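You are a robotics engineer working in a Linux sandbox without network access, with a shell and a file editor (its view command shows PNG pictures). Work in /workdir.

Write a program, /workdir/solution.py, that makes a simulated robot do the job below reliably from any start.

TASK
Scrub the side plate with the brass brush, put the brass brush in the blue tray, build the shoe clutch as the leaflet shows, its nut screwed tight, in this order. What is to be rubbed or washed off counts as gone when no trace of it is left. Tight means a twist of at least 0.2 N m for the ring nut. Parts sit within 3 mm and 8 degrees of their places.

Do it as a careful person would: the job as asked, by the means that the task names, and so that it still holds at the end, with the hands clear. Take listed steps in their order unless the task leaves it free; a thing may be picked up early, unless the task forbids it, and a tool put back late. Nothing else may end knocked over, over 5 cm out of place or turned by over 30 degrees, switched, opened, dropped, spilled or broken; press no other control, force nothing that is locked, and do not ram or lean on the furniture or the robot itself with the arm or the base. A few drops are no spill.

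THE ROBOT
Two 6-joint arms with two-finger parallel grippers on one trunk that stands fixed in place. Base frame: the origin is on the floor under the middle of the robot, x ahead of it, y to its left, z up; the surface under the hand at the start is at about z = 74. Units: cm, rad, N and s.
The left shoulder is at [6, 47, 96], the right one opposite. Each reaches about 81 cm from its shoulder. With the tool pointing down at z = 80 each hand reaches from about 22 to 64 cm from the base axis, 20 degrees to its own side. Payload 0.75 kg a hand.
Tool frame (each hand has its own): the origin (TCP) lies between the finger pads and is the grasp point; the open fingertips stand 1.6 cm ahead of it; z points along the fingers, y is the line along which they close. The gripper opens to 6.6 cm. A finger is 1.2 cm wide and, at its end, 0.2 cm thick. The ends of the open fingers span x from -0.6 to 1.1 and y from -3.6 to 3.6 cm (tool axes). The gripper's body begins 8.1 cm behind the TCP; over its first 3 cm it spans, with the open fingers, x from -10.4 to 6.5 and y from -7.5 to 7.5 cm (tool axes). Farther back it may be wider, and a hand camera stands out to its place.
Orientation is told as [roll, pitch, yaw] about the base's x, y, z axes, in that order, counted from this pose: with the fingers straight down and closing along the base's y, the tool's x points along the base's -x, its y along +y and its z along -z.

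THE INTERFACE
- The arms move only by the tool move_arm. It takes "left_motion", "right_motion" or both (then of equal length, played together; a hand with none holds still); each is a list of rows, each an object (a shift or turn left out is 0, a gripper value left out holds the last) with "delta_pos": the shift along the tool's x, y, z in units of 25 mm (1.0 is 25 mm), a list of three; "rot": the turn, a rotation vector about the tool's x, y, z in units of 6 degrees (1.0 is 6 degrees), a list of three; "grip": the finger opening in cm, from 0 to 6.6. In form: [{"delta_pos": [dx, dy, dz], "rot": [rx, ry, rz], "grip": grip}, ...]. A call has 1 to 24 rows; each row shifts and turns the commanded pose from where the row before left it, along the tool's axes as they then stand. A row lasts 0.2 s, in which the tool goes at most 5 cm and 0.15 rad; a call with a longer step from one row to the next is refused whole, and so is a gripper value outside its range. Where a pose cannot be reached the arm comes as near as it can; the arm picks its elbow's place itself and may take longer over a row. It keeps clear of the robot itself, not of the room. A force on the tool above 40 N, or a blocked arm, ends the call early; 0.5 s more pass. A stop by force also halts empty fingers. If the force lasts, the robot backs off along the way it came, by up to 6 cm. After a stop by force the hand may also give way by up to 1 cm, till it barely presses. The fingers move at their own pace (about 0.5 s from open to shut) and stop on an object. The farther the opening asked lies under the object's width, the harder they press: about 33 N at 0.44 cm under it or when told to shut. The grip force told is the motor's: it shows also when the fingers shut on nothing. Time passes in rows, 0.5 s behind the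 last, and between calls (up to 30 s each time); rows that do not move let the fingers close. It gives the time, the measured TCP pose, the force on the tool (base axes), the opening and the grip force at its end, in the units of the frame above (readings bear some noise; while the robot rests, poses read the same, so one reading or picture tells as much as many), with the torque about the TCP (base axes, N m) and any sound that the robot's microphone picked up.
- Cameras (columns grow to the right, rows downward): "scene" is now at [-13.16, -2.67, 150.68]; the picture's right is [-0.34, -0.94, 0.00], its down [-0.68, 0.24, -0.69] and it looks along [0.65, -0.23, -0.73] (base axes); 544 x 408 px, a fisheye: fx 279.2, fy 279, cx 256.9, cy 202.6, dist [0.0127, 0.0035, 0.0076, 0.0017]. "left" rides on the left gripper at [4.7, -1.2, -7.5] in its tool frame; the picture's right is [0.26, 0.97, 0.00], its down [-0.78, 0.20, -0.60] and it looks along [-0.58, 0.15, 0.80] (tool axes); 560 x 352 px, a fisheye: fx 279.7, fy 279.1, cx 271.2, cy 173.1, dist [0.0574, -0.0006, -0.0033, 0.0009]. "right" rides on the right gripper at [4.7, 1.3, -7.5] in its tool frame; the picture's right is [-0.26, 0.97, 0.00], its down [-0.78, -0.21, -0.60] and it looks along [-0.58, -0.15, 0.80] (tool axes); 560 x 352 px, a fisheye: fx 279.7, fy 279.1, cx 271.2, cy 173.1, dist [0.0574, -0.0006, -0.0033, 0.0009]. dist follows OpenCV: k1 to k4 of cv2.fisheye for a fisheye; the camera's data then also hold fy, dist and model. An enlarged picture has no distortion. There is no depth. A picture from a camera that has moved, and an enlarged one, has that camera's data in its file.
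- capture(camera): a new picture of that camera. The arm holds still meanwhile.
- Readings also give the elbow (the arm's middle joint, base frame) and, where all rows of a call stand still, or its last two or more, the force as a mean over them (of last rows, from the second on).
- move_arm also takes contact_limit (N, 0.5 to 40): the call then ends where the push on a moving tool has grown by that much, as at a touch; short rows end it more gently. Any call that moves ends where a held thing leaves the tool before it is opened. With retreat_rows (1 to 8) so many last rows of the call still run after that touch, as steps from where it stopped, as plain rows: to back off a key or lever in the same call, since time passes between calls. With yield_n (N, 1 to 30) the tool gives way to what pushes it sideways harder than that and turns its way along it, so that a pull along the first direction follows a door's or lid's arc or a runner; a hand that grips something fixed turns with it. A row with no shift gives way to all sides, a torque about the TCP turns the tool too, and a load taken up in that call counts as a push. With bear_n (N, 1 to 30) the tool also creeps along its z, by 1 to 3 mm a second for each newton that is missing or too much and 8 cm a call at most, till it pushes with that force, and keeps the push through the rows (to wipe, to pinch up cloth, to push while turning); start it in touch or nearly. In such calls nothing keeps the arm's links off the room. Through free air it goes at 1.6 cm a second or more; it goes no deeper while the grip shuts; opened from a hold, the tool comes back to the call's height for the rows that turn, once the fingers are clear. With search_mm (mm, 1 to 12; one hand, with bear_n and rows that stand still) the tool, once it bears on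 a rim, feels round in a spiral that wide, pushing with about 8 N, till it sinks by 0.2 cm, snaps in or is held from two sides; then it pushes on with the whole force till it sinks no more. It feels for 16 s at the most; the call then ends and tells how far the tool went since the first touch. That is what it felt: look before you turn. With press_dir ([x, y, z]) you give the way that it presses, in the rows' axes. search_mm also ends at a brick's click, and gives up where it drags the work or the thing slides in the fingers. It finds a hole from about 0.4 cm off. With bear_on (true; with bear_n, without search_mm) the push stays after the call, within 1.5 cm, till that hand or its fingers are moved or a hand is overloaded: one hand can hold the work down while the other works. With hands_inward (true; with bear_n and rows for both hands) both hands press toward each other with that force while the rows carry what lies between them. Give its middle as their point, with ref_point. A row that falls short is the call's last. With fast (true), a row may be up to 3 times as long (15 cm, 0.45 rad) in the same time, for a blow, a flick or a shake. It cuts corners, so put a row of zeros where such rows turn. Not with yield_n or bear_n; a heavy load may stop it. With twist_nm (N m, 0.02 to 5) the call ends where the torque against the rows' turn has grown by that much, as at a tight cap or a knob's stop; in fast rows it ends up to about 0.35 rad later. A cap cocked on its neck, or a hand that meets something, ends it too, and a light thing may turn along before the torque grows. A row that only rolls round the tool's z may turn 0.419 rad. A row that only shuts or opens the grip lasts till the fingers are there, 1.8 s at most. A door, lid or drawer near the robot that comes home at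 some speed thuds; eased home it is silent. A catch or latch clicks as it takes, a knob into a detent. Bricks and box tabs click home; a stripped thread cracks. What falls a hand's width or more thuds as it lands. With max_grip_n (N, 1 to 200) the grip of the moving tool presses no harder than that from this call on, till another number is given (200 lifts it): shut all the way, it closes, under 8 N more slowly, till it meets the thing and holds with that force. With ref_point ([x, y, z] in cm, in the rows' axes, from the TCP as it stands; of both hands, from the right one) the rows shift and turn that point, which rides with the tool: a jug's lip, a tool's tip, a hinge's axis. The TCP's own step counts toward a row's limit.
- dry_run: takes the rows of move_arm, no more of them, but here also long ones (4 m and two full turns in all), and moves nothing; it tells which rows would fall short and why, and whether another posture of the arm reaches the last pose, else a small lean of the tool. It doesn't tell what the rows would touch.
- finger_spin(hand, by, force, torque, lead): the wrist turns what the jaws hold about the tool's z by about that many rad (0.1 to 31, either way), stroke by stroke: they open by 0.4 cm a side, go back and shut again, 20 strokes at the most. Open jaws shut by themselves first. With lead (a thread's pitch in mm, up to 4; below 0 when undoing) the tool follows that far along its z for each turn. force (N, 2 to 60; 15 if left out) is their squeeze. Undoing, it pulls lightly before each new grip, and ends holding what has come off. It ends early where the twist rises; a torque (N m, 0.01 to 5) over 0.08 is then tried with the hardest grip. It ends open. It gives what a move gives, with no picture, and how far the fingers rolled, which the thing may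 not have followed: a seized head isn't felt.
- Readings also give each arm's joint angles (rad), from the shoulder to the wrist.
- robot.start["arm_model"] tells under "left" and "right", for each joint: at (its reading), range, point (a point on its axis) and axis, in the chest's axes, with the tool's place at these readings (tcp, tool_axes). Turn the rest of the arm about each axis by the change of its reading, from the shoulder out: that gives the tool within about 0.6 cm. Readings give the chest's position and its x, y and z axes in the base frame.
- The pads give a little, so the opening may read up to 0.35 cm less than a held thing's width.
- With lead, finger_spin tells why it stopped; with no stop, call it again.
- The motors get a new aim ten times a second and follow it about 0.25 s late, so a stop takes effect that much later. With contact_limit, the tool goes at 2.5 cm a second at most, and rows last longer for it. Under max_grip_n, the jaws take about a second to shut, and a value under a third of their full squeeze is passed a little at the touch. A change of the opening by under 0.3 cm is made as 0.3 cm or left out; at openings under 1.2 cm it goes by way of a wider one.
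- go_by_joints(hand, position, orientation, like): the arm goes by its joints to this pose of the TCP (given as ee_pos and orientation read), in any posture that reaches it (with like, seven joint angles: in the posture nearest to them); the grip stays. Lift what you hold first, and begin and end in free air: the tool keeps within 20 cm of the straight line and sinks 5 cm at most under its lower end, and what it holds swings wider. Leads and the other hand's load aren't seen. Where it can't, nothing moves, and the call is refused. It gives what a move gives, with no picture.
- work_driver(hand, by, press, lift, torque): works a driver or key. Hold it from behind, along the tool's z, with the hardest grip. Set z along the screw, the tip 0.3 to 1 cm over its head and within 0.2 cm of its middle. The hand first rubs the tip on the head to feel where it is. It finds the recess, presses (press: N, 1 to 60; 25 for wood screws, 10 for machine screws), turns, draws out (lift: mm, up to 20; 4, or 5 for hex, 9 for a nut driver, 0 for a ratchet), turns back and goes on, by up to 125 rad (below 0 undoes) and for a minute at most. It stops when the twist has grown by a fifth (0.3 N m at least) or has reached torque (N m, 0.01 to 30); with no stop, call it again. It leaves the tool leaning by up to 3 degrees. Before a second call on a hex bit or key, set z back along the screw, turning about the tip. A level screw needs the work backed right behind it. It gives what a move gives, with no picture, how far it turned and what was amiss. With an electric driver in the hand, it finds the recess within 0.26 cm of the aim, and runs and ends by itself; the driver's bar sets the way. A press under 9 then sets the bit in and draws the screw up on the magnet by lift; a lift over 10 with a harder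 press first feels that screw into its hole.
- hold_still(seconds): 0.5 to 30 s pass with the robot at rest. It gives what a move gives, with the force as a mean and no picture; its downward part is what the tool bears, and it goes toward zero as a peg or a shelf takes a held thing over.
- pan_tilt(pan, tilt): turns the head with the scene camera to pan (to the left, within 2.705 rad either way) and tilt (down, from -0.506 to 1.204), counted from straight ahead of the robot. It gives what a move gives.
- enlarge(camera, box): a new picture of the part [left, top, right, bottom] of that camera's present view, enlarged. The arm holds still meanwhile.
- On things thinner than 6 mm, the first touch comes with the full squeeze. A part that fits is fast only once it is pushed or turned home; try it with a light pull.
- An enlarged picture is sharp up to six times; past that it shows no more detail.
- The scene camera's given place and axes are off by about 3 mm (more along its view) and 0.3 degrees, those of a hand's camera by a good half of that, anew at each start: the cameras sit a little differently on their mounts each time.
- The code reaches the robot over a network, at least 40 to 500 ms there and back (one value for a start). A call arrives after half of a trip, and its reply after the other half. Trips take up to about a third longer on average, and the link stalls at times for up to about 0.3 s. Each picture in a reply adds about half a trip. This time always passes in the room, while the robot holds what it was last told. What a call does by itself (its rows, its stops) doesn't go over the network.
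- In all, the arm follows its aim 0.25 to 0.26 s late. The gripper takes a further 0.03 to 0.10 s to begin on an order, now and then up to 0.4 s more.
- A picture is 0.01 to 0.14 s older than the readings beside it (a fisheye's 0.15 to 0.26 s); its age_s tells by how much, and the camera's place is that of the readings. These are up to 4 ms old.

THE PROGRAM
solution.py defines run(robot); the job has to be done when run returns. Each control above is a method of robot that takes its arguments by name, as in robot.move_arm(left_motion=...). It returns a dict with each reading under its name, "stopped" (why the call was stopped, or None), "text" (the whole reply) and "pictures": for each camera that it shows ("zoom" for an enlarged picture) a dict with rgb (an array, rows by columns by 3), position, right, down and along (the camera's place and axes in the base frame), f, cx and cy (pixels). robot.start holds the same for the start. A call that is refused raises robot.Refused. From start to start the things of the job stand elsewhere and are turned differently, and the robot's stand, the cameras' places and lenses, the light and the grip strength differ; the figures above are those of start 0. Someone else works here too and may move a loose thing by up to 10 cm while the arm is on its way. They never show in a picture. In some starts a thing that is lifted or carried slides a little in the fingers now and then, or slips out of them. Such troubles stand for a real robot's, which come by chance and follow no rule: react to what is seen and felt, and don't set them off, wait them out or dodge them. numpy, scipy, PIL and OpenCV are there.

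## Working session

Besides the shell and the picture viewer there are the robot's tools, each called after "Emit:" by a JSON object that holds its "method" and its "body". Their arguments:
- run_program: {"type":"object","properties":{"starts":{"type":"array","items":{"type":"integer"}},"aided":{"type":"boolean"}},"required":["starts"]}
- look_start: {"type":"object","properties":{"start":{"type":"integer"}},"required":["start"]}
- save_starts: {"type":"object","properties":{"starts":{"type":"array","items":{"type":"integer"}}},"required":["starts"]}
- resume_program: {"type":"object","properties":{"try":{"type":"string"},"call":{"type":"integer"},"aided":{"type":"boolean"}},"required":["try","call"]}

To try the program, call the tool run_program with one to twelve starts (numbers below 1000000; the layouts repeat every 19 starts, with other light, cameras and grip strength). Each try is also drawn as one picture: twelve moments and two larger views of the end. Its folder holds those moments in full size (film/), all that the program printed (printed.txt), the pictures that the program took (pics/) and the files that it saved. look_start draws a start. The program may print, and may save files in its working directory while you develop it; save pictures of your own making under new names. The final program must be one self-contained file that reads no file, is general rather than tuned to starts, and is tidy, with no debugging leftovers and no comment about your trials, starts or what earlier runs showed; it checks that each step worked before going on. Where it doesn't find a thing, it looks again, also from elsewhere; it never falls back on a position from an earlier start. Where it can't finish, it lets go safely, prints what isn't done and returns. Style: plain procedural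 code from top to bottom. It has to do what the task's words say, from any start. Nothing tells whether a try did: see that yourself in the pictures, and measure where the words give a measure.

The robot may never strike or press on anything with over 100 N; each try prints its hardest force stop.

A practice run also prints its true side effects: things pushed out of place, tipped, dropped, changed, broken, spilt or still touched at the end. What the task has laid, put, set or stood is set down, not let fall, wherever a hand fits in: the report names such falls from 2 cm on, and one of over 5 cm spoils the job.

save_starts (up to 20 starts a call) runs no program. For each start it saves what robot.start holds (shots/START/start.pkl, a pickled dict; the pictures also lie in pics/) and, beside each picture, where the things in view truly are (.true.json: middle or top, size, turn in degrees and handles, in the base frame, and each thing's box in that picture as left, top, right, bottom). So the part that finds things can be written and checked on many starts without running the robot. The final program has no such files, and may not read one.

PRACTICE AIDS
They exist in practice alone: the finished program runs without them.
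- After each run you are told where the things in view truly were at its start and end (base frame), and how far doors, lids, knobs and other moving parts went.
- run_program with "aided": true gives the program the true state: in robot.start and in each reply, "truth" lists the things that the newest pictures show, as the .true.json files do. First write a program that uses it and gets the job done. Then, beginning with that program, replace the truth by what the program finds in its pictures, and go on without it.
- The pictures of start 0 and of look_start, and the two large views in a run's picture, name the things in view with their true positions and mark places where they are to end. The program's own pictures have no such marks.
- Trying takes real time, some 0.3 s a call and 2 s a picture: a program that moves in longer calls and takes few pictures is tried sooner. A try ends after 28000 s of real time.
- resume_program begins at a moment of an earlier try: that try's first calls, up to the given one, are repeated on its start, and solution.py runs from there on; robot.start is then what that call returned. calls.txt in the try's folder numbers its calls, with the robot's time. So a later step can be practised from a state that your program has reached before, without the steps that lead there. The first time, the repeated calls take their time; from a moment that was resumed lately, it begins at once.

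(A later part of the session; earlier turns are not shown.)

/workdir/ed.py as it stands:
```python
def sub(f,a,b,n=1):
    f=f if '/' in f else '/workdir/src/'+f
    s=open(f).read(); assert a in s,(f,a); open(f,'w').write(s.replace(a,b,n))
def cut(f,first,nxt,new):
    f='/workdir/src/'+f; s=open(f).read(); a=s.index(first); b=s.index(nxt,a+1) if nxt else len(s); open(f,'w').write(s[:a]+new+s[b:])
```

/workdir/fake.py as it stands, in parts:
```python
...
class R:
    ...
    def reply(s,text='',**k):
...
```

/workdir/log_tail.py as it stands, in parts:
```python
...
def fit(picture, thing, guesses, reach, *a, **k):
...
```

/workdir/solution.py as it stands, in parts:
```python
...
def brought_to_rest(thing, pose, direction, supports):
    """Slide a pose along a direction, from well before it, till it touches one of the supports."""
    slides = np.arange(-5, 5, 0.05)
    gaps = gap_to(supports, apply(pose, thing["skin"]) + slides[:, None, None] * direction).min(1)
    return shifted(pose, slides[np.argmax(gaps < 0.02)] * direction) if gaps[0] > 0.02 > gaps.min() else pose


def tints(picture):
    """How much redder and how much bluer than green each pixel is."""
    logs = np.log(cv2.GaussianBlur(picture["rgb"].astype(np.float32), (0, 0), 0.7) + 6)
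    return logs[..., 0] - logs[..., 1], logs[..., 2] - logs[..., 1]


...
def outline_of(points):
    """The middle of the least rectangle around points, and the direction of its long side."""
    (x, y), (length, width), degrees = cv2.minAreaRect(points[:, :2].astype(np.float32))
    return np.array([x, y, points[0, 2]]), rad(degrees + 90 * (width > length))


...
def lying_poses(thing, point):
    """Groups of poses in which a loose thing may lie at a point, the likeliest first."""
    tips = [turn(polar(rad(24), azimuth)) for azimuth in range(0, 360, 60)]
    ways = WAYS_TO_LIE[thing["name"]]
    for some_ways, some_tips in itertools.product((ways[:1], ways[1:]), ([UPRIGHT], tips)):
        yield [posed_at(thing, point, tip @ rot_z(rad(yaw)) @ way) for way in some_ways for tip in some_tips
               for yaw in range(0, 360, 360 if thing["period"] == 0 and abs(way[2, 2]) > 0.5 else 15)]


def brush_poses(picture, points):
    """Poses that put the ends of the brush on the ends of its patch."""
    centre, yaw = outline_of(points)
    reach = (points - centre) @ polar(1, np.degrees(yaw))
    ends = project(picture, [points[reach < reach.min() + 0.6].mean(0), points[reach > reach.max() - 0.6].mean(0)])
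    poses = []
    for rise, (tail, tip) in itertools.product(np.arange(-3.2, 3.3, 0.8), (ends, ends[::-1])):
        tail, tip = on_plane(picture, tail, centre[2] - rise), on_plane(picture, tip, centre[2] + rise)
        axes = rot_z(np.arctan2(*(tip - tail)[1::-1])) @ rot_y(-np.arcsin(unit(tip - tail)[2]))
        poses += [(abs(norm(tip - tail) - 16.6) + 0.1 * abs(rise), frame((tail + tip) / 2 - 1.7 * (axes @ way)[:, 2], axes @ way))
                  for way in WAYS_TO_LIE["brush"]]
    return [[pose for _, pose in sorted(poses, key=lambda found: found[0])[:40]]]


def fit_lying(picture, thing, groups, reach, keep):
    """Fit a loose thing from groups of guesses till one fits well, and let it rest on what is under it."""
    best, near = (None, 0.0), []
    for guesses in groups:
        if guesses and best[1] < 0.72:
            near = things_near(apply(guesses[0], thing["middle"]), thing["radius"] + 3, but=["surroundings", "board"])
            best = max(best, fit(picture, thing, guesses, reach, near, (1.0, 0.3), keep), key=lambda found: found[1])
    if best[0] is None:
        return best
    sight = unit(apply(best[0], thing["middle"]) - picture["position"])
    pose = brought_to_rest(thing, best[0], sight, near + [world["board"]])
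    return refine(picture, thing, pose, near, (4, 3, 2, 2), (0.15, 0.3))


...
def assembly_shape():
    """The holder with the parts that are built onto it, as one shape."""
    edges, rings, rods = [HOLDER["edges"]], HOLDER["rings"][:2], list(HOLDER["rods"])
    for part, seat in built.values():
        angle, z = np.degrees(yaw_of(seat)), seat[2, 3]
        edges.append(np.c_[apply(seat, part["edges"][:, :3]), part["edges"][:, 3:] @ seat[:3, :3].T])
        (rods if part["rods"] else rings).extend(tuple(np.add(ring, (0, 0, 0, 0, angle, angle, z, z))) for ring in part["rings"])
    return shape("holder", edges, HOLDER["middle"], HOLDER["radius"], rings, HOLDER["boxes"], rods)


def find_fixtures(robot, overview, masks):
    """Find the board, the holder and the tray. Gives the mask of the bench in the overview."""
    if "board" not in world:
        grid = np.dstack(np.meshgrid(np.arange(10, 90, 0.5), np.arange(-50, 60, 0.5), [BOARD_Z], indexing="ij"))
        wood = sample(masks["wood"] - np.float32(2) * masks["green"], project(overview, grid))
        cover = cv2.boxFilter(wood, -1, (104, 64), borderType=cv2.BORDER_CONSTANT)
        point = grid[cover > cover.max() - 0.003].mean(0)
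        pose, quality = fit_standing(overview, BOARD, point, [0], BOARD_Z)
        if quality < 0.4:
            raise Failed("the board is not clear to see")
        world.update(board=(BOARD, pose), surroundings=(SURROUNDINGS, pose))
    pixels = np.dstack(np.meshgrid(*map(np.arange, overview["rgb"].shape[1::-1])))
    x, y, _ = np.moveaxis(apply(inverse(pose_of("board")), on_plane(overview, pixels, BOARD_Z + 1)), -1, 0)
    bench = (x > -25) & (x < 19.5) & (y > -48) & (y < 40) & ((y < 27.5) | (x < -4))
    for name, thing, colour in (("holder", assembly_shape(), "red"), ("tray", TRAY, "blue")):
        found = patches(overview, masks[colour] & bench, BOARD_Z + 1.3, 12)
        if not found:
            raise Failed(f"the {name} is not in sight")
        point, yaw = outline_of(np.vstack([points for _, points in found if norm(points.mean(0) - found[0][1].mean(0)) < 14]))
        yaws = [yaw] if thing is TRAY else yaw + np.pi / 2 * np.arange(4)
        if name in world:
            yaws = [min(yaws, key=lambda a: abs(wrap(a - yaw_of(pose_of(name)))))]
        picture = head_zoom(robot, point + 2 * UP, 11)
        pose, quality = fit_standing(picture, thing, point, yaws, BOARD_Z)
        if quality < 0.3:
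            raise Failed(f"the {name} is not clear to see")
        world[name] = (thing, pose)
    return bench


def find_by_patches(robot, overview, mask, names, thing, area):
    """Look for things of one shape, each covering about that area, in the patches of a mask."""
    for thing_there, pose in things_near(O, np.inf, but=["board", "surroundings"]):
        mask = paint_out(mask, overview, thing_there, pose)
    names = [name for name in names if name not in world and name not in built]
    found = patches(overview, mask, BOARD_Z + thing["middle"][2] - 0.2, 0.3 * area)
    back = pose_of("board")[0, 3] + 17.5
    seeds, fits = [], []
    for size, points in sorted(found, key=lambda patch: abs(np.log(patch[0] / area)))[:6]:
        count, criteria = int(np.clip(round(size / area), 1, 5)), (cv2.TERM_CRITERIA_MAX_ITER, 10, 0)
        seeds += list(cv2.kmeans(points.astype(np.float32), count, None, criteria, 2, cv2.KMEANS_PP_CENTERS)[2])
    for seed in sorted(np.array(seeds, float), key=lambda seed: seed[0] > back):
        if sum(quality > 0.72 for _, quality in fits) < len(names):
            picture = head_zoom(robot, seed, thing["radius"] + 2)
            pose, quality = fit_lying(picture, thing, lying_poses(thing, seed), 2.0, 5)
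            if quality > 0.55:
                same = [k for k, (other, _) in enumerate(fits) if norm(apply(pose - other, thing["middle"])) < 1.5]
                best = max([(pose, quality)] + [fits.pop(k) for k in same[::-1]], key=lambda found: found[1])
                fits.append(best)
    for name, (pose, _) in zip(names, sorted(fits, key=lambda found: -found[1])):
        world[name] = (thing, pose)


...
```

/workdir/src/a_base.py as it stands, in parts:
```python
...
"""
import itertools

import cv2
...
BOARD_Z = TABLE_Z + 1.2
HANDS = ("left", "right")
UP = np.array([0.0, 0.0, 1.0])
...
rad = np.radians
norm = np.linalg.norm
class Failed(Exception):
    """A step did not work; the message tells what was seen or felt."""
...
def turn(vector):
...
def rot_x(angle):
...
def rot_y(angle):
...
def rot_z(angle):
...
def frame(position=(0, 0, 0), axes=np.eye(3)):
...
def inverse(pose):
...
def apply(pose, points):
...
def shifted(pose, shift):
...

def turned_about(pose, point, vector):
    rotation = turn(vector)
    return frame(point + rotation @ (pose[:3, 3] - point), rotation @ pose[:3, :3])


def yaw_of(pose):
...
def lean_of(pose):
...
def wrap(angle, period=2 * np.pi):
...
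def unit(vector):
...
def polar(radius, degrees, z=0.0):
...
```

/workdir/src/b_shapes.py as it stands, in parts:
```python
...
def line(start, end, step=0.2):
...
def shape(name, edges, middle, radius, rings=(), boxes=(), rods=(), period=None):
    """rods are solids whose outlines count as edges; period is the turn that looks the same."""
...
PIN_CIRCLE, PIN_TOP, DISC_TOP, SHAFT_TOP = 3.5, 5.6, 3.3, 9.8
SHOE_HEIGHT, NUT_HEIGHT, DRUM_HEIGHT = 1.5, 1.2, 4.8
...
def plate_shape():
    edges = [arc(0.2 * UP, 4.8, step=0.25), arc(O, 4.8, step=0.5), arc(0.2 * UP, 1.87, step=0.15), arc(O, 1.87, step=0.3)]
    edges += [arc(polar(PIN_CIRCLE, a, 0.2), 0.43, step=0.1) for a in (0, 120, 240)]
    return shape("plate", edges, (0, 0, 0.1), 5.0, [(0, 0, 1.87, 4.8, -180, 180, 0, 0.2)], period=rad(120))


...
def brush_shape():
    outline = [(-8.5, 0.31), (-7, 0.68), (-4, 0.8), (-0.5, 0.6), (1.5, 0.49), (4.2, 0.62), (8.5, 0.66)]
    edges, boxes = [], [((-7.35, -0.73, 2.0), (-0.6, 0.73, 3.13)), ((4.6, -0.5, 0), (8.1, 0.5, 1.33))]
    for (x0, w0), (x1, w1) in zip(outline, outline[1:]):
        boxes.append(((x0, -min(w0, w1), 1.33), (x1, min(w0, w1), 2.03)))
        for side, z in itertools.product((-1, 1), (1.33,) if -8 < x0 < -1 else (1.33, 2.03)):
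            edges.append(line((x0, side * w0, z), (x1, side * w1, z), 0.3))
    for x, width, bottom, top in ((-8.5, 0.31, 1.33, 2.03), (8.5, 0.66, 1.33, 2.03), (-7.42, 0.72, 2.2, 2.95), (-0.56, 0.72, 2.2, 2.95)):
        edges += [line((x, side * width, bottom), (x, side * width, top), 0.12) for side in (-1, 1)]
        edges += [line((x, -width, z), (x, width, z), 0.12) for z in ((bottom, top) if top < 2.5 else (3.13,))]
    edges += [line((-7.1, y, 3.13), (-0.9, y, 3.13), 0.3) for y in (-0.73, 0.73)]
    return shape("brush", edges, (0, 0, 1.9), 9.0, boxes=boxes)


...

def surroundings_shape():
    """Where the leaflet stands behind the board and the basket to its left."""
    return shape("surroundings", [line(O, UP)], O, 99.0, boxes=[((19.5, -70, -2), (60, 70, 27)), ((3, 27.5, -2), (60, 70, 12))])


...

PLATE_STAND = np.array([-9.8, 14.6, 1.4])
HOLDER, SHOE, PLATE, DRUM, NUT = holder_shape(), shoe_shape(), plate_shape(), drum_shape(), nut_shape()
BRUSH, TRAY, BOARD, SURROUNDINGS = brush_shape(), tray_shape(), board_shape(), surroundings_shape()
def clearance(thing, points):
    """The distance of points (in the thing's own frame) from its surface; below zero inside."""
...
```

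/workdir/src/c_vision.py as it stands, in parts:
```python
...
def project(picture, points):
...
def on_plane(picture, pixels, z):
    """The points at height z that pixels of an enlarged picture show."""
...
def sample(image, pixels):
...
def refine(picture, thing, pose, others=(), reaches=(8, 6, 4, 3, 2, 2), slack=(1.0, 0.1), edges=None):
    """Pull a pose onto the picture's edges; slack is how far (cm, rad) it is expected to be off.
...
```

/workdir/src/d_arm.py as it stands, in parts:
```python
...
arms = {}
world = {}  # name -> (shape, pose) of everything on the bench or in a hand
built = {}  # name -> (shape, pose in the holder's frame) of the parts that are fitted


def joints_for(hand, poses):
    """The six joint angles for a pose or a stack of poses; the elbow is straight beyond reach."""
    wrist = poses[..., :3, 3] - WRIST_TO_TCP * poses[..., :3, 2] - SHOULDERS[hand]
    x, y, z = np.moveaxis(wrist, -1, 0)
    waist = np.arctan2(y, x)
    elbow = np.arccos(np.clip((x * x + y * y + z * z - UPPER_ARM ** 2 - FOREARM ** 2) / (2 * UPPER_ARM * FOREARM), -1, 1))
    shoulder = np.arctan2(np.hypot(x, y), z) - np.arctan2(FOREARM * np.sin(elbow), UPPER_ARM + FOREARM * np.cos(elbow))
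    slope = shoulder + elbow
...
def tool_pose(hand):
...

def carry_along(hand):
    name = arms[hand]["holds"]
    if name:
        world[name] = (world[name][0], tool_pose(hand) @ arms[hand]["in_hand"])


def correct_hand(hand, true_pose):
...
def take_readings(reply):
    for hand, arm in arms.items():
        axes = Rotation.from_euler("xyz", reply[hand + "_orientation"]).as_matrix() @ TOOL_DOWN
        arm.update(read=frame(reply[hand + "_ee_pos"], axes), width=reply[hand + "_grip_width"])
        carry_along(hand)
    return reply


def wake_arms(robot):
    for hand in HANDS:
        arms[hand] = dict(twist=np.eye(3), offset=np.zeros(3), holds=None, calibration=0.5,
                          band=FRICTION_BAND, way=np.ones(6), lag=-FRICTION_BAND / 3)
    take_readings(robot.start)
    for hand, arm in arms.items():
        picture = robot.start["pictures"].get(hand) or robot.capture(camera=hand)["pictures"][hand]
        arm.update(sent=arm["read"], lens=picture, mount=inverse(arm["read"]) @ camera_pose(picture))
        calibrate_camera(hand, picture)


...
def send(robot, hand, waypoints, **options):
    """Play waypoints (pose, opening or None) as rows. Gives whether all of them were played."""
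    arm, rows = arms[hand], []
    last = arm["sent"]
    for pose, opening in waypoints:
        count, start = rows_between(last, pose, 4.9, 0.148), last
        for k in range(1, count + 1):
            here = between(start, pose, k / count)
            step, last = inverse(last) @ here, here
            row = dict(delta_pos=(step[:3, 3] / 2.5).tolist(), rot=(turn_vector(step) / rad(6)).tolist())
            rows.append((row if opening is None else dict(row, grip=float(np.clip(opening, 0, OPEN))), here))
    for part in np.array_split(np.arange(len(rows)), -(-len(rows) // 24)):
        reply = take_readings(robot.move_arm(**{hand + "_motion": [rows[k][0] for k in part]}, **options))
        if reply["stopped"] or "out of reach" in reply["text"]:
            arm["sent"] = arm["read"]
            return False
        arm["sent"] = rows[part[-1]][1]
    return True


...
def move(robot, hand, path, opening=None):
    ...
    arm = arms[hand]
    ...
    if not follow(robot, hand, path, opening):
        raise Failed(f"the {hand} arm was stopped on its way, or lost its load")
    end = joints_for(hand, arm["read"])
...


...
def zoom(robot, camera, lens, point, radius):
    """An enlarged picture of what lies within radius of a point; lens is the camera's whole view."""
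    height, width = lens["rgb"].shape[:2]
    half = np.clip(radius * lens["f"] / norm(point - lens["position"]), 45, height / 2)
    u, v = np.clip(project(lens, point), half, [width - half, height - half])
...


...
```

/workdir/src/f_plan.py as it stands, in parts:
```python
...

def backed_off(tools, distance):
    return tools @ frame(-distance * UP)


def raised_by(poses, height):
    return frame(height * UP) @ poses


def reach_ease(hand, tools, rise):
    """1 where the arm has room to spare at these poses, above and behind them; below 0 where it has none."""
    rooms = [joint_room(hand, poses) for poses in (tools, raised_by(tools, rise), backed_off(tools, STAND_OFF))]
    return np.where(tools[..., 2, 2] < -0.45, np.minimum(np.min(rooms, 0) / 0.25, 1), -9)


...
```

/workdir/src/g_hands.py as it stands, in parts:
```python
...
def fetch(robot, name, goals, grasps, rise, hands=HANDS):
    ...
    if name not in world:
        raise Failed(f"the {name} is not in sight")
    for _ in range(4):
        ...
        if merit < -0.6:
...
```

```bash
cd /workdir && rm -rf src_bak4 && cp -r src src_bak4 && python3 - <<'E'
from ed import *
# ---- shapes
sub('b_shapes.py','''    return shape("plate", edges, (0, 0, 0.1), 5.0, [(0, 0, 1.87, 4.8, -180, 180, 0, 0.2)], period=rad(120))''',
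'''    rings = [(0, 0, inner, outer, -180, 180, 0, 0.2) for inner, outer in ((1.87, 3.8), (3.2, 4.8))]
    return shape("plate", edges, (0, 0, 0.1), 5.0, rings, period=rad(120))''')
sub('b_shapes.py','edges.append(line((x0, side * w0, z), (x1, side * w1, z), 0.3))','edges.append(line((x0, side * w0, z), (x1, side * w1, z), 0.2))')
sub('b_shapes.py','''PLATE_STAND = np''','''def hand_shape(opening):
    """A gripper as an obstacle, in its tool's frame."""
    half = opening / 2
    spans = [(-0.7, 1.1, half + 0.9, 0, 1.66), (-1.8, 1.7, half + 2.1, -3, 0), (-3, 2.5, half + 2.9, -6.3, -3),
             (-3.2, 3, 6.3, -8.1, -6.3), (-3, 3, 7.5, -11, -8.1), (-10.4, 6.5, 2.6, -13, -6.9), (-3.5, 3.5, 4, -22, -11)]
    return shape("hand", [line(O, UP)], -8 * UP, 16.0, boxes=[((x0, -y, z0), (x1, y, z1)) for x0, x1, y, z0, z1 in spans])


PLATE_STAND = np''')
# ---- arm
sub('d_arm.py','''built = {}  # name -> (shape, pose in the holder's frame) of the parts that are fitted
''','''built = {}  # name -> (shape, pose in the holder's frame) of the parts that are fitted


def other(hand):
    return HANDS[hand == "left"]


def hand_with(name):
    return next((hand for hand in HANDS if arms[hand]["holds"] == name), None)
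''')
sub('d_arm.py','''width=reply[hand + "_grip_width"])
        carry_along(hand)
    return reply''','''width=reply[hand + "_grip_width"])
    return reply''')
sub('d_arm.py','''holds=None, calibration=0.5,''','''holds=None, faults=0, calibration=0.5,''')
sub('d_arm.py','''        if reply["stopped"] or "out of reach" in reply["text"]:
            arm["sent"] = arm["read"]
            return False
''','''        carry_along(hand)
        arm["stop"] = reply["stopped"] or ("out of reach" if "out of reach" in reply["text"] else "")
        if arm["stop"]:
            arm["sent"] = arm["read"]
            return False
''')
sub('d_arm.py','''raise Failed(f"the {hand} arm was stopped on its way, or lost its load")''','''raise Failed(f"the {hand} arm did not get through: {arm['stop']}")''')
sub('d_arm.py','''def carry_along(hand):''','''def hand_as_thing(hand):
    return hand_shape(arms[hand]["width"]), tool_pose(hand)


def carry_along(hand):''')
sub('a_base.py','''def turned_about(''','''def raised_by(poses, height):
    return frame(height * UP) @ poses


def backed_off(tools, distance):
    return tools @ frame(-distance * UP)


def turned_about(''')
cut('f_plan.py','def backed_off(','def reach_ease','')
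sub('a_base.py','import itertools\n','import contextlib\nimport itertools\n')
E
cat > src/e_survey.py <<'E'
# ---------------------------------------------------------------- surveying the bench
# A view is a camera that stands still: a function that enlarges a place, and the pictures taken so far.

SHOES = ("shoe 1", "shoe 2", "shoe 3")
LOOSE = {"brush": BRUSH, **dict.fromkeys(SHOES, SHOE), "plate": PLATE, "drum": DRUM, "nut": NUT}
UPRIGHT, OVERTURNED = np.eye(3), rot_x(np.pi)
WAYS_TO_LIE = {
    "shoe": [UPRIGHT, OVERTURNED, rot_x(np.pi / 2) @ rot_z(rad(52)), rot_x(-np.pi / 2) @ rot_z(rad(52))],
    "nut": [UPRIGHT, rot_x(np.pi / 2)],
    "drum": [UPRIGHT, OVERTURNED],
    "plate": [UPRIGHT],
    "brush": [UPRIGHT, rot_x(np.pi / 2), rot_x(-np.pi / 2), OVERTURNED],
}
PLATE_SEAT, DRUM_SEAT, THREAD_TOP = DISC_TOP + SHOE_HEIGHT, 3.4, 9.2
NUT_SEAT = DRUM_SEAT + DRUM_HEIGHT
head = {}
last_seen = {}


def pose_of(name):
    return world[name][1]


def middle_of(name):
    return apply(pose_of(name), world[name][0]["middle"])


def missing(names):
    return [name for name in names if name not in world and name not in built]


def things_near(point, radius, but=()):
    return [(thing, pose) for name, (thing, pose) in world.items()
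            if name not in but and norm(apply(pose, thing["middle"]) - point) < radius + thing["radius"]]


def gap_to(things, points):
    gaps = [clearance(thing, apply(inverse(pose), points)) for thing, pose in things]
    return np.min(gaps, 0) if gaps else np.full(points.shape[:-1], np.inf)


def posed_at(thing, point, axes):
    return frame(point - axes @ thing["middle"], axes)


def on_holder(z, degrees=0.0):
    return pose_of("holder") @ frame(z * UP, rot_z(rad(degrees)))


def seats_for(name):
    """Where a part may go now; nowhere before its turn."""
    if name in SHOES:
        taken = [yaw_of(seat) for _, seat in built.values()]
        return [on_holder(DISC_TOP, a) for a in (0, 120, 240) if all(abs(wrap(rad(a) - b)) > 1 for b in taken)]
    turn_and_height = {"plate": (3, PLATE_SEAT), "drum": (4, DRUM_SEAT), "nut": (5, THREAD_TOP)}.get(name)
    return [on_holder(turn_and_height[1])] if turn_and_height and turn_and_height[0] == len(built) else []


def assembly_shape():
    """The holder with the parts that are built onto it, as one shape."""
    edges, rings, rods = [HOLDER["edges"]], HOLDER["rings"][:2], list(HOLDER["rods"])
    for part, seat in built.values():
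        angle, z = np.degrees(yaw_of(seat)), seat[2, 3]
        edges.append(np.c_[apply(seat, part["edges"][:, :3]), part["edges"][:, 3:] @ seat[:3, :3].T])
        (rods if part["rods"] else rings).extend(tuple(np.add(ring, (0, 0, 0, 0, angle, angle, z, z))) for ring in part["rings"])
    return shape("holder", edges, HOLDER["middle"], HOLDER["radius"], rings, HOLDER["boxes"], rods)


def count_as_built(name, seat):
    world.pop(name, None)
    built[name] = (LOOSE[name], inverse(pose_of("holder")) @ seat)
    world["holder"] = (assembly_shape(), pose_of("holder"))


def count_as_loose(name):
    part, seat = built.pop(name)
    world.update({"holder": (assembly_shape(), pose_of("holder")), name: (part, pose_of("holder") @ seat)})


def brought_to_rest(thing, pose, direction, supports):
    """Slide a pose along a direction, from well before it, till it touches one of the supports."""
    slides = np.arange(-5, 5, 0.05)
    gaps = gap_to(supports, apply(pose, thing["skin"]) + slides[:, None, None] * direction).min(1)
    return shifted(pose, slides[np.argmax(gaps < 0.02)] * direction) if gaps[0] > 0.02 > gaps.min() else pose


def tints(picture):
    """How much redder and how much bluer than green each pixel is."""
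    logs = np.log(cv2.GaussianBlur(picture["rgb"].astype(np.float32), (0, 0), 0.7) + 6)
    return logs[..., 0] - logs[..., 1], logs[..., 2] - logs[..., 1]


def colour_masks(picture):
    red, blue = tints(picture)
    wood = (np.abs(red - 0.18) < 0.12) & (np.abs(blue + 0.28) < 0.11)
    if wood.sum() > 1000:
        red, blue = red - np.median(red[wood]) + 0.18, blue - np.median(blue[wood]) - 0.28
    grey = (red > -0.07) & (red < 0.12) & (np.abs(blue - 0.07) < 0.115)
    return dict(wood=wood, green=(red < -0.08) & (blue < 0), red=(red > 0.5) & (blue > -0.25), grey=grey,
                blue=(red < -0.35) & (blue > 0.45), orange=(red > 0.45) & (blue < -0.25),
                plate=grey | ((red > -0.07) & (red < 0.25) & (np.abs(blue + 0.02) < 0.15)))


def bench_mask(picture):
    """The pixels that show the board and the table around it, without the leaflet and the basket."""
    pixels = np.dstack(np.meshgrid(*map(np.arange, picture["rgb"].shape[1::-1])))
    x, y, _ = np.moveaxis(apply(inverse(pose_of("board")), on_plane(picture, pixels, BOARD_Z + 1)), -1, 0)
    return (x > -25) & (x < 19.5) & (y > -48) & (y < 44) & ((y < 27.5) | (x < 0)) & (picture.get("mask", 0) == 0)


def patches(picture, mask, z, least):
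    """The patches of a mask that cover at least so many cm2 at height z, largest first: (area, points, core)."""
    mask = cv2.morphologyEx(mask.astype(np.uint8), cv2.MORPH_OPEN, np.ones((3, 3)))
    (count, labels), depth, found = cv2.connectedComponents(mask), cv2.distanceTransform(mask, cv2.DIST_L2, 5), []
    for label in range(1, count):
        pixels = np.argwhere(labels == label)[:, ::-1]
        corners = on_plane(picture, pixels.mean(0) + [[0, 0], [1, 0], [0, 1]], z)
        area = len(pixels) * norm(np.cross(corners[1] - corners[0], corners[2] - corners[0]))
        if area >= least:
            points = on_plane(picture, pixels, z)
            found.append((area, points, points[depth[labels == label].argmax()]))
    return sorted(found, key=lambda patch: -patch[0])


def main_patch(picture, mask, z, least):
    """The points of the largest patch and of those near it, or None."""
    found = [points for _, points, _ in patches(picture, mask, z, least)]
    return np.vstack([points for points in found if norm(points.mean(0) - found[0].mean(0)) < 14]) if found else None


def outline_of(points):
    """The middle of the least rectangle around points, and the direction of its long side."""
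    (x, y), (length, width), degrees = cv2.minAreaRect(points[:, :2].astype(np.float32))
    return np.array([x, y, points[0, 2]]), rad(degrees + 90 * (width > length))


def paint_out(mask, picture, thing, pose):
    hull = cv2.convexHull(np.round(project(picture, apply(pose, thing["skin"]))).astype(np.int32))
    painted = cv2.fillConvexPoly(np.zeros(mask.shape, np.uint8), hull, 1)
    return mask & (cv2.dilate(painted, np.ones((5, 5))) == 0)


def head_view(robot):
    return (lambda point, radius: zoom(robot, "scene", head["lens"], point, radius)), []


def close_up(view, point, radius):
    """An enlarged picture of a place; an earlier one of this view serves if it shows it."""
    enlarge, pictures = view
    for picture in pictures:
        pixel, margin = project(picture, point), radius * picture["f"] / norm(point - picture["position"])
        if (pixel > margin).all() and (pixel < np.array(picture["rgb"].shape[1::-1]) - margin).all():
            return picture
    pictures.append(enlarge(point, radius))
    return pictures[-1]


def fit_standing(picture, thing, point, yaws, z):
    guesses = [frame([point[0], point[1], z], rot_z(yaw)) for yaw in yaws]
    pose, quality = fit(picture, thing, guesses, 2.5, (), (1, 1, 1, 0.01, 0.01, 0.15))
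    middle = on_plane(picture, project(picture, apply(pose, thing["middle"])), z + thing["middle"][2])
    return posed_at(thing, middle, rot_z(yaw_of(pose))), quality


def lying_poses(thing, point):
    """Groups of poses in which a loose thing may lie at a point, the likeliest first."""
    tips = [turn(polar(rad(24 if thing is not PLATE else 11), azimuth)) for azimuth in range(0, 360, 60)]
    ways = WAYS_TO_LIE[thing["name"]]
    for some_ways, some_tips in itertools.product((ways[:1], ways[1:]), ([UPRIGHT], tips)):
        yield [posed_at(thing, point, tip @ rot_z(rad(yaw)) @ way) for way in some_ways for tip in some_tips
               for yaw in range(0, 120 if thing is PLATE else 360, 360 if thing["period"] == 0 and abs(way[2, 2]) > 0.5 else 15)]


def brush_poses(picture, points):
    """Poses that put the ends of the brush on the ends of its patch."""
    centre, yaw = outline_of(points)
    reach = (points - centre) @ polar(1, np.degrees(yaw))
    ends = project(picture, [points[reach < reach.min() + 0.6].mean(0), points[reach > reach.max() - 0.6].mean(0)])
    poses = []
    for rise, (tail, tip) in itertools.product(np.arange(-3.2, 3.3, 0.8), (ends, ends[::-1])):
        tail, tip = on_plane(picture, tail, centre[2] - rise), on_plane(picture, tip, centre[2] + rise)
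        axes = rot_z(np.arctan2(*(tip - tail)[1::-1])) @ rot_y(-np.arcsin(unit(tip - tail)[2]))
        misfit = abs(norm(tip - tail) - 16.6) + 0.1 * abs(rise)
        poses += [(misfit, frame((tail + tip) / 2 - 1.7 * (axes @ way)[:, 2], axes @ way)) for way in WAYS_TO_LIE["brush"]]
    return [[pose for _, pose in sorted(poses, key=lambda found: found[0])[:40]]]


def fit_lying(picture, thing, groups, reach, keep):
    """Fit a loose thing from groups of guesses till one fits well, and let it rest on what is under it."""
    best, near = (None, 0.0), []
    for guesses in groups:
        if guesses and best[1] < 0.72:
            near = things_near(apply(guesses[0], thing["middle"]), thing["radius"] + 3, but=["surroundings", "board"])
            best = max(best, fit(picture, thing, guesses, reach, near, (1.0, 0.3), keep), key=lambda found: found[1])
    if best[0] is None:
        return best
    sight = unit(apply(best[0], thing["middle"]) - picture["position"])
    supports = [(dict(support, rings=[ring for ring in support["rings"] if ring[3] > 1]), pose) for support, pose in near]
    pose = brought_to_rest(thing, best[0], sight, supports + [world["board"]])
    return refine(picture, thing, pose, near, (4, 3, 2, 2), (0.15, 0.3))


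def find_fixtures(view, overview):
    """Find the board, the holder and the tray."""
    masks = colour_masks(overview)
    if "board" not in world:
        grid = np.dstack(np.meshgrid(np.arange(10, 90, 0.5), np.arange(-50, 60, 0.5), [BOARD_Z], indexing="ij"))
        wood = sample(masks["wood"] - np.float32(2) * masks["green"], project(overview, grid))
        cover = cv2.boxFilter(wood, -1, (104, 64), borderType=cv2.BORDER_CONSTANT)
        pose, quality = fit_standing(overview, BOARD, grid[cover > cover.max() - 0.003].mean(0), [0], BOARD_Z)
        if quality < 0.4:
            raise Failed("the board is not clear to see")
        world.update(board=(BOARD, pose), surroundings=(SURROUNDINGS, pose))
    for name, thing, colour in (("holder", assembly_shape(), "red"), ("tray", TRAY, "blue")):
        points = main_patch(overview, masks[colour] & bench_mask(overview), BOARD_Z + 1.3, 12)
        if points is None:
            raise Failed(f"the {name} is not in sight")
        point, yaw = outline_of(points)
        yaws = [yaw] if thing is TRAY else yaw + np.pi / 2 * np.arange(4)
        if name in world:
            yaws = [min(yaws, key=lambda a: abs(wrap(a - yaw_of(pose_of(name)))))]
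        picture = close_up(view, point + 2 * UP, 11)
        pose, quality = fit_standing(picture, thing, point, yaws, BOARD_Z)
        if name in world:
            again = fit_standing(picture, thing, pose_of(name)[:3, 3], [yaw_of(pose_of(name))], BOARD_Z)
            pose, quality = max(again, (pose, quality), key=lambda found: found[1])
        if quality < 0.3:
            raise Failed(f"the {name} is not clear to see")
        world[name] = (thing, pose)


def find_on_holder(view, name):
    """Look for a part in its seat, where it counts as built, or stuck on its way there."""
    thing, picture = LOOSE[name], close_up(view, middle_of("holder"), 9)
    rises = np.arange(-1.2 if thing is NUT else 0, 1.3 if thing is NUT else 5, 0.05)
    for seat in seats_for(name):
        pose, quality = fit(picture, thing, [raised_by(seat, rise) for rise in rises[::6]], 0.3, [world["holder"]], (0.3, 0.05))
        track = project(picture, apply(seat, thing["middle"]) + rises[:, None] * UP)
        off = norm(track - project(picture, apply(pose, thing["middle"])), axis=1) * norm(seat[:3, 3] - picture["position"]) / picture["f"]
        rise = rises[off.argmin()]
        if quality > 0.55 and off.min() < 0.25:
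            if rise < (0.45 if thing is NUT else 0.25) and lean_of(pose) < rad(8):
                count_as_built(name, raised_by(seat, min(rise, 0)))
            else:
                world[name] = (thing, posed_at(thing, apply(seat, thing["middle"]) + rise * UP, pose[:3, :3]))
            return


def find_again(view, name):
    """Look for a thing where it was last known to be."""
    thing, pose = LOOSE[name], last_seen[name]
    if norm((pose - pose_of("holder"))[:2, 3]) < 6:
        find_on_holder(view, name)
    if missing([name]):
        pose, quality = fit_lying(close_up(view, apply(pose, thing["middle"]), thing["radius"] + 2), thing, [[pose]], 1.0, 1)
        if quality > 0.62:
            world[name] = (thing, pose)


def find_at(view, names, seeds):
    """Look for things of one shape at these points."""
    thing, fits = LOOSE[names[0]], []
    for seed in seeds:
        if sum(quality > 0.72 for _, quality in fits) < len(names):
            pose, quality = fit_lying(close_up(view, seed, thing["radius"] + 2), thing, lying_poses(thing, seed), 2.0, 5)
            if quality > 0.55:
                same = [k for k, (found, _) in enumerate(fits) if norm(apply(pose - found, thing["middle"])) < 1.5]
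                fits.append(max([(pose, quality)] + [fits.pop(k) for k in same[::-1]], key=lambda found: found[1]))
    for name, (pose, _) in zip(names, sorted(fits, key=lambda found: -found[1])):
        world[name] = (thing, pose)


def find_by_patches(view, overview, mask, names, area):
    """Look for things of one shape, each covering about that area, in the patches of a mask."""
    for thing, pose in things_near(O, np.inf, but=["board", "surroundings", "tray"]):
        mask = paint_out(mask, overview, thing, pose)
    found, seeds = patches(overview, mask, BOARD_Z + LOOSE[names[0]]["middle"][2] - 0.2, 0.3 * area), []
    for size, points, core in sorted(found, key=lambda patch: abs(np.log(patch[0] / area)))[:6]:
        count, criteria = int(np.clip(round(size / area), 1, 5)), (cv2.TERM_CRITERIA_MAX_ITER, 10, 0)
        centres = cv2.kmeans(points.astype(np.float32), count, None, criteria, 2, cv2.KMEANS_PP_CENTERS)[2].astype(float)
        seeds += list(centres) + [core] * bool(norm(centres - core, axis=1).min() > 1.5)
    find_at(view, names, sorted(seeds, key=lambda seed: seed[0] > pose_of("board")[0, 3] + 17.5))


def find_loose(view, overview):
    """Look for all the things that are missing."""
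    for name in missing(last_seen):
        find_again(view, name)
    if missing(["plate"]):
        stand = apply(pose_of("board"), PLATE_STAND)
        pose, quality = fit_standing(close_up(view, stand, 7), PLATE, stand, rad(np.arange(0, 120, 15)), stand[2])
        if quality > 0.45 and norm(pose[:3, 3] - stand) < 0.8:
            world["plate"] = (PLATE, pose)
    masks = {colour: mask & bench_mask(overview) for colour, mask in colour_masks(overview).items()}
    points = main_patch(overview, masks["orange"], BOARD_Z + 1.6, 2)
    if missing(["brush"]) and points is not None:
        pose, quality = fit_lying(close_up(view, outline_of(points)[0], 11), BRUSH, brush_poses(overview, points), 0.6, 16)
        if quality > 0.4:
            world["brush"] = (BRUSH, pose)
    for names, colour, area in ((["drum"], "grey", 105), (["plate"], "plate", 60), (SHOES, "grey", 16), (["nut"], "grey", 7)):
        if missing(names):
            find_by_patches(view, overview, masks[colour], missing(names), area)


def survey(robot):
    """See from the head where everything is that is not held or built in. The arms must be parked."""
    for name in LOOSE:
        if name in world and not hand_with(name):
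            last_seen[name] = world.pop(name)[1]
    view = head_view(robot)
    overview = view[0](np.array([44.0, 0.0, BOARD_Z]), 42)
    find_fixtures(view, overview)
    find_loose(view, overview)


E
```

```text
(no output)
```

```bash
cd /workdir && ls && wc -l src/* src_bak4/* && cat src/a_base.py
```

```text
build.py
dev.py
ed.py
exp1.py
exp2.py
explore1.py
explore2.py
explore3.py
explore4.py
fake.py
g
g_brush.py
g_finger.py
g_holder.py
g_rest.py
geo.py
lib0.py
log_tail.py
mont.py
pics
runs
shots
show.py
solution.py
src
src_bak3
src_bak4
start0
t.py
t_plan.py
t_survey.py
v
which.py
   105 src/a_base.py
   161 src/b_shapes.py
   169 src/c_vision.py
   227 src/d_arm.py
   315 src/e_survey.py
   233 src/f_plan.py
   142 src/g_hands.py
    62 src/h_scrub.py
   235 src/i_build.py
    18 src/y_main.py
    96 src_bak4/a_base.py
   152 src_bak4/b_shapes.py
   169 src_bak4/c_vision.py
   214 src_bak4/d_arm.py
   229 src_bak4/e_survey.py
   241 src_bak4/f_plan.py
   142 src_bak4/g_hands.py
    62 src_bak4/h_scrub.py
   235 src_bak4/i_build.py
    18 src_bak4/y_main.py
  3225 total
"""Scrub the side plate, put the brush in its tray and build the shoe clutch.

Parts are found by fitting the edges of their shapes to enlarged pictures. The hand cameras also
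tell where the soft arms truly are, so every grasp and every fit is steered by sight.
Lengths are in cm; poses are 4 x 4 matrices in the base frame unless their name says otherwise.
"""
import contextlib
import itertools

import cv2
import numpy as np
from scipy.spatial.transform import Rotation

TABLE_Z = 74.0
BOARD_Z = TABLE_Z + 1.2
HANDS = ("left", "right")
UP = np.array([0.0, 0.0, 1.0])
TOOL_DOWN = np.diag([-1.0, 1.0, -1.0])
rad = np.radians
norm = np.linalg.norm


class Failed(Exception):
    """A step did not work; the message tells what was seen or felt."""


# ---------------------------------------------------------------- geometry

def turn(vector):
    return cv2.Rodrigues(np.asarray(vector, float))[0]


def turn_vector(matrix):
    return Rotation.from_matrix(matrix[:3, :3]).as_rotvec()


def rot_x(angle):
    return turn([angle, 0, 0])


def rot_y(angle):
    return turn([0, angle, 0])


def rot_z(angle):
    return turn([0, 0, angle])


def frame(position=(0, 0, 0), axes=np.eye(3)):
    pose = np.eye(4)
    pose[:3, :3], pose[:3, 3] = axes, position
    return pose


def inverse(pose):
    return frame(-pose[:3, :3].T @ pose[:3, 3], pose[:3, :3].T)


def apply(pose, points):
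    return np.asarray(points, float) @ pose[:3, :3].T + pose[:3, 3]


def shifted(pose, shift):
    return frame(pose[:3, 3] + shift, pose[:3, :3])


def raised_by(poses, height):
    return frame(height * UP) @ poses


def backed_off(tools, distance):
    return tools @ frame(-distance * UP)


def turned_about(pose, point, vector):
    rotation = turn(vector)
    return frame(point + rotation @ (pose[:3, 3] - point), rotation @ pose[:3, :3])


def yaw_of(pose):
    return np.arctan2(pose[1, 0], pose[0, 0])


def lean_of(pose):
    return np.arccos(np.clip(pose[2, 2], -1, 1))


def wrap(angle, period=2 * np.pi):
    return (angle + period / 2) % period - period / 2


def unit(vector):
    return vector / max(norm(vector), 1e-9)


def polar(radius, degrees, z=0.0):
    return np.array([radius * np.cos(rad(degrees)), radius * np.sin(rad(degrees)), z])


def turn_between(a, b):
    """The shortest rotation vector that takes the unit vector a to b."""
    axis = np.cross(a, b)
    return unit(axis) * np.arctan2(norm(axis), a @ b)
```

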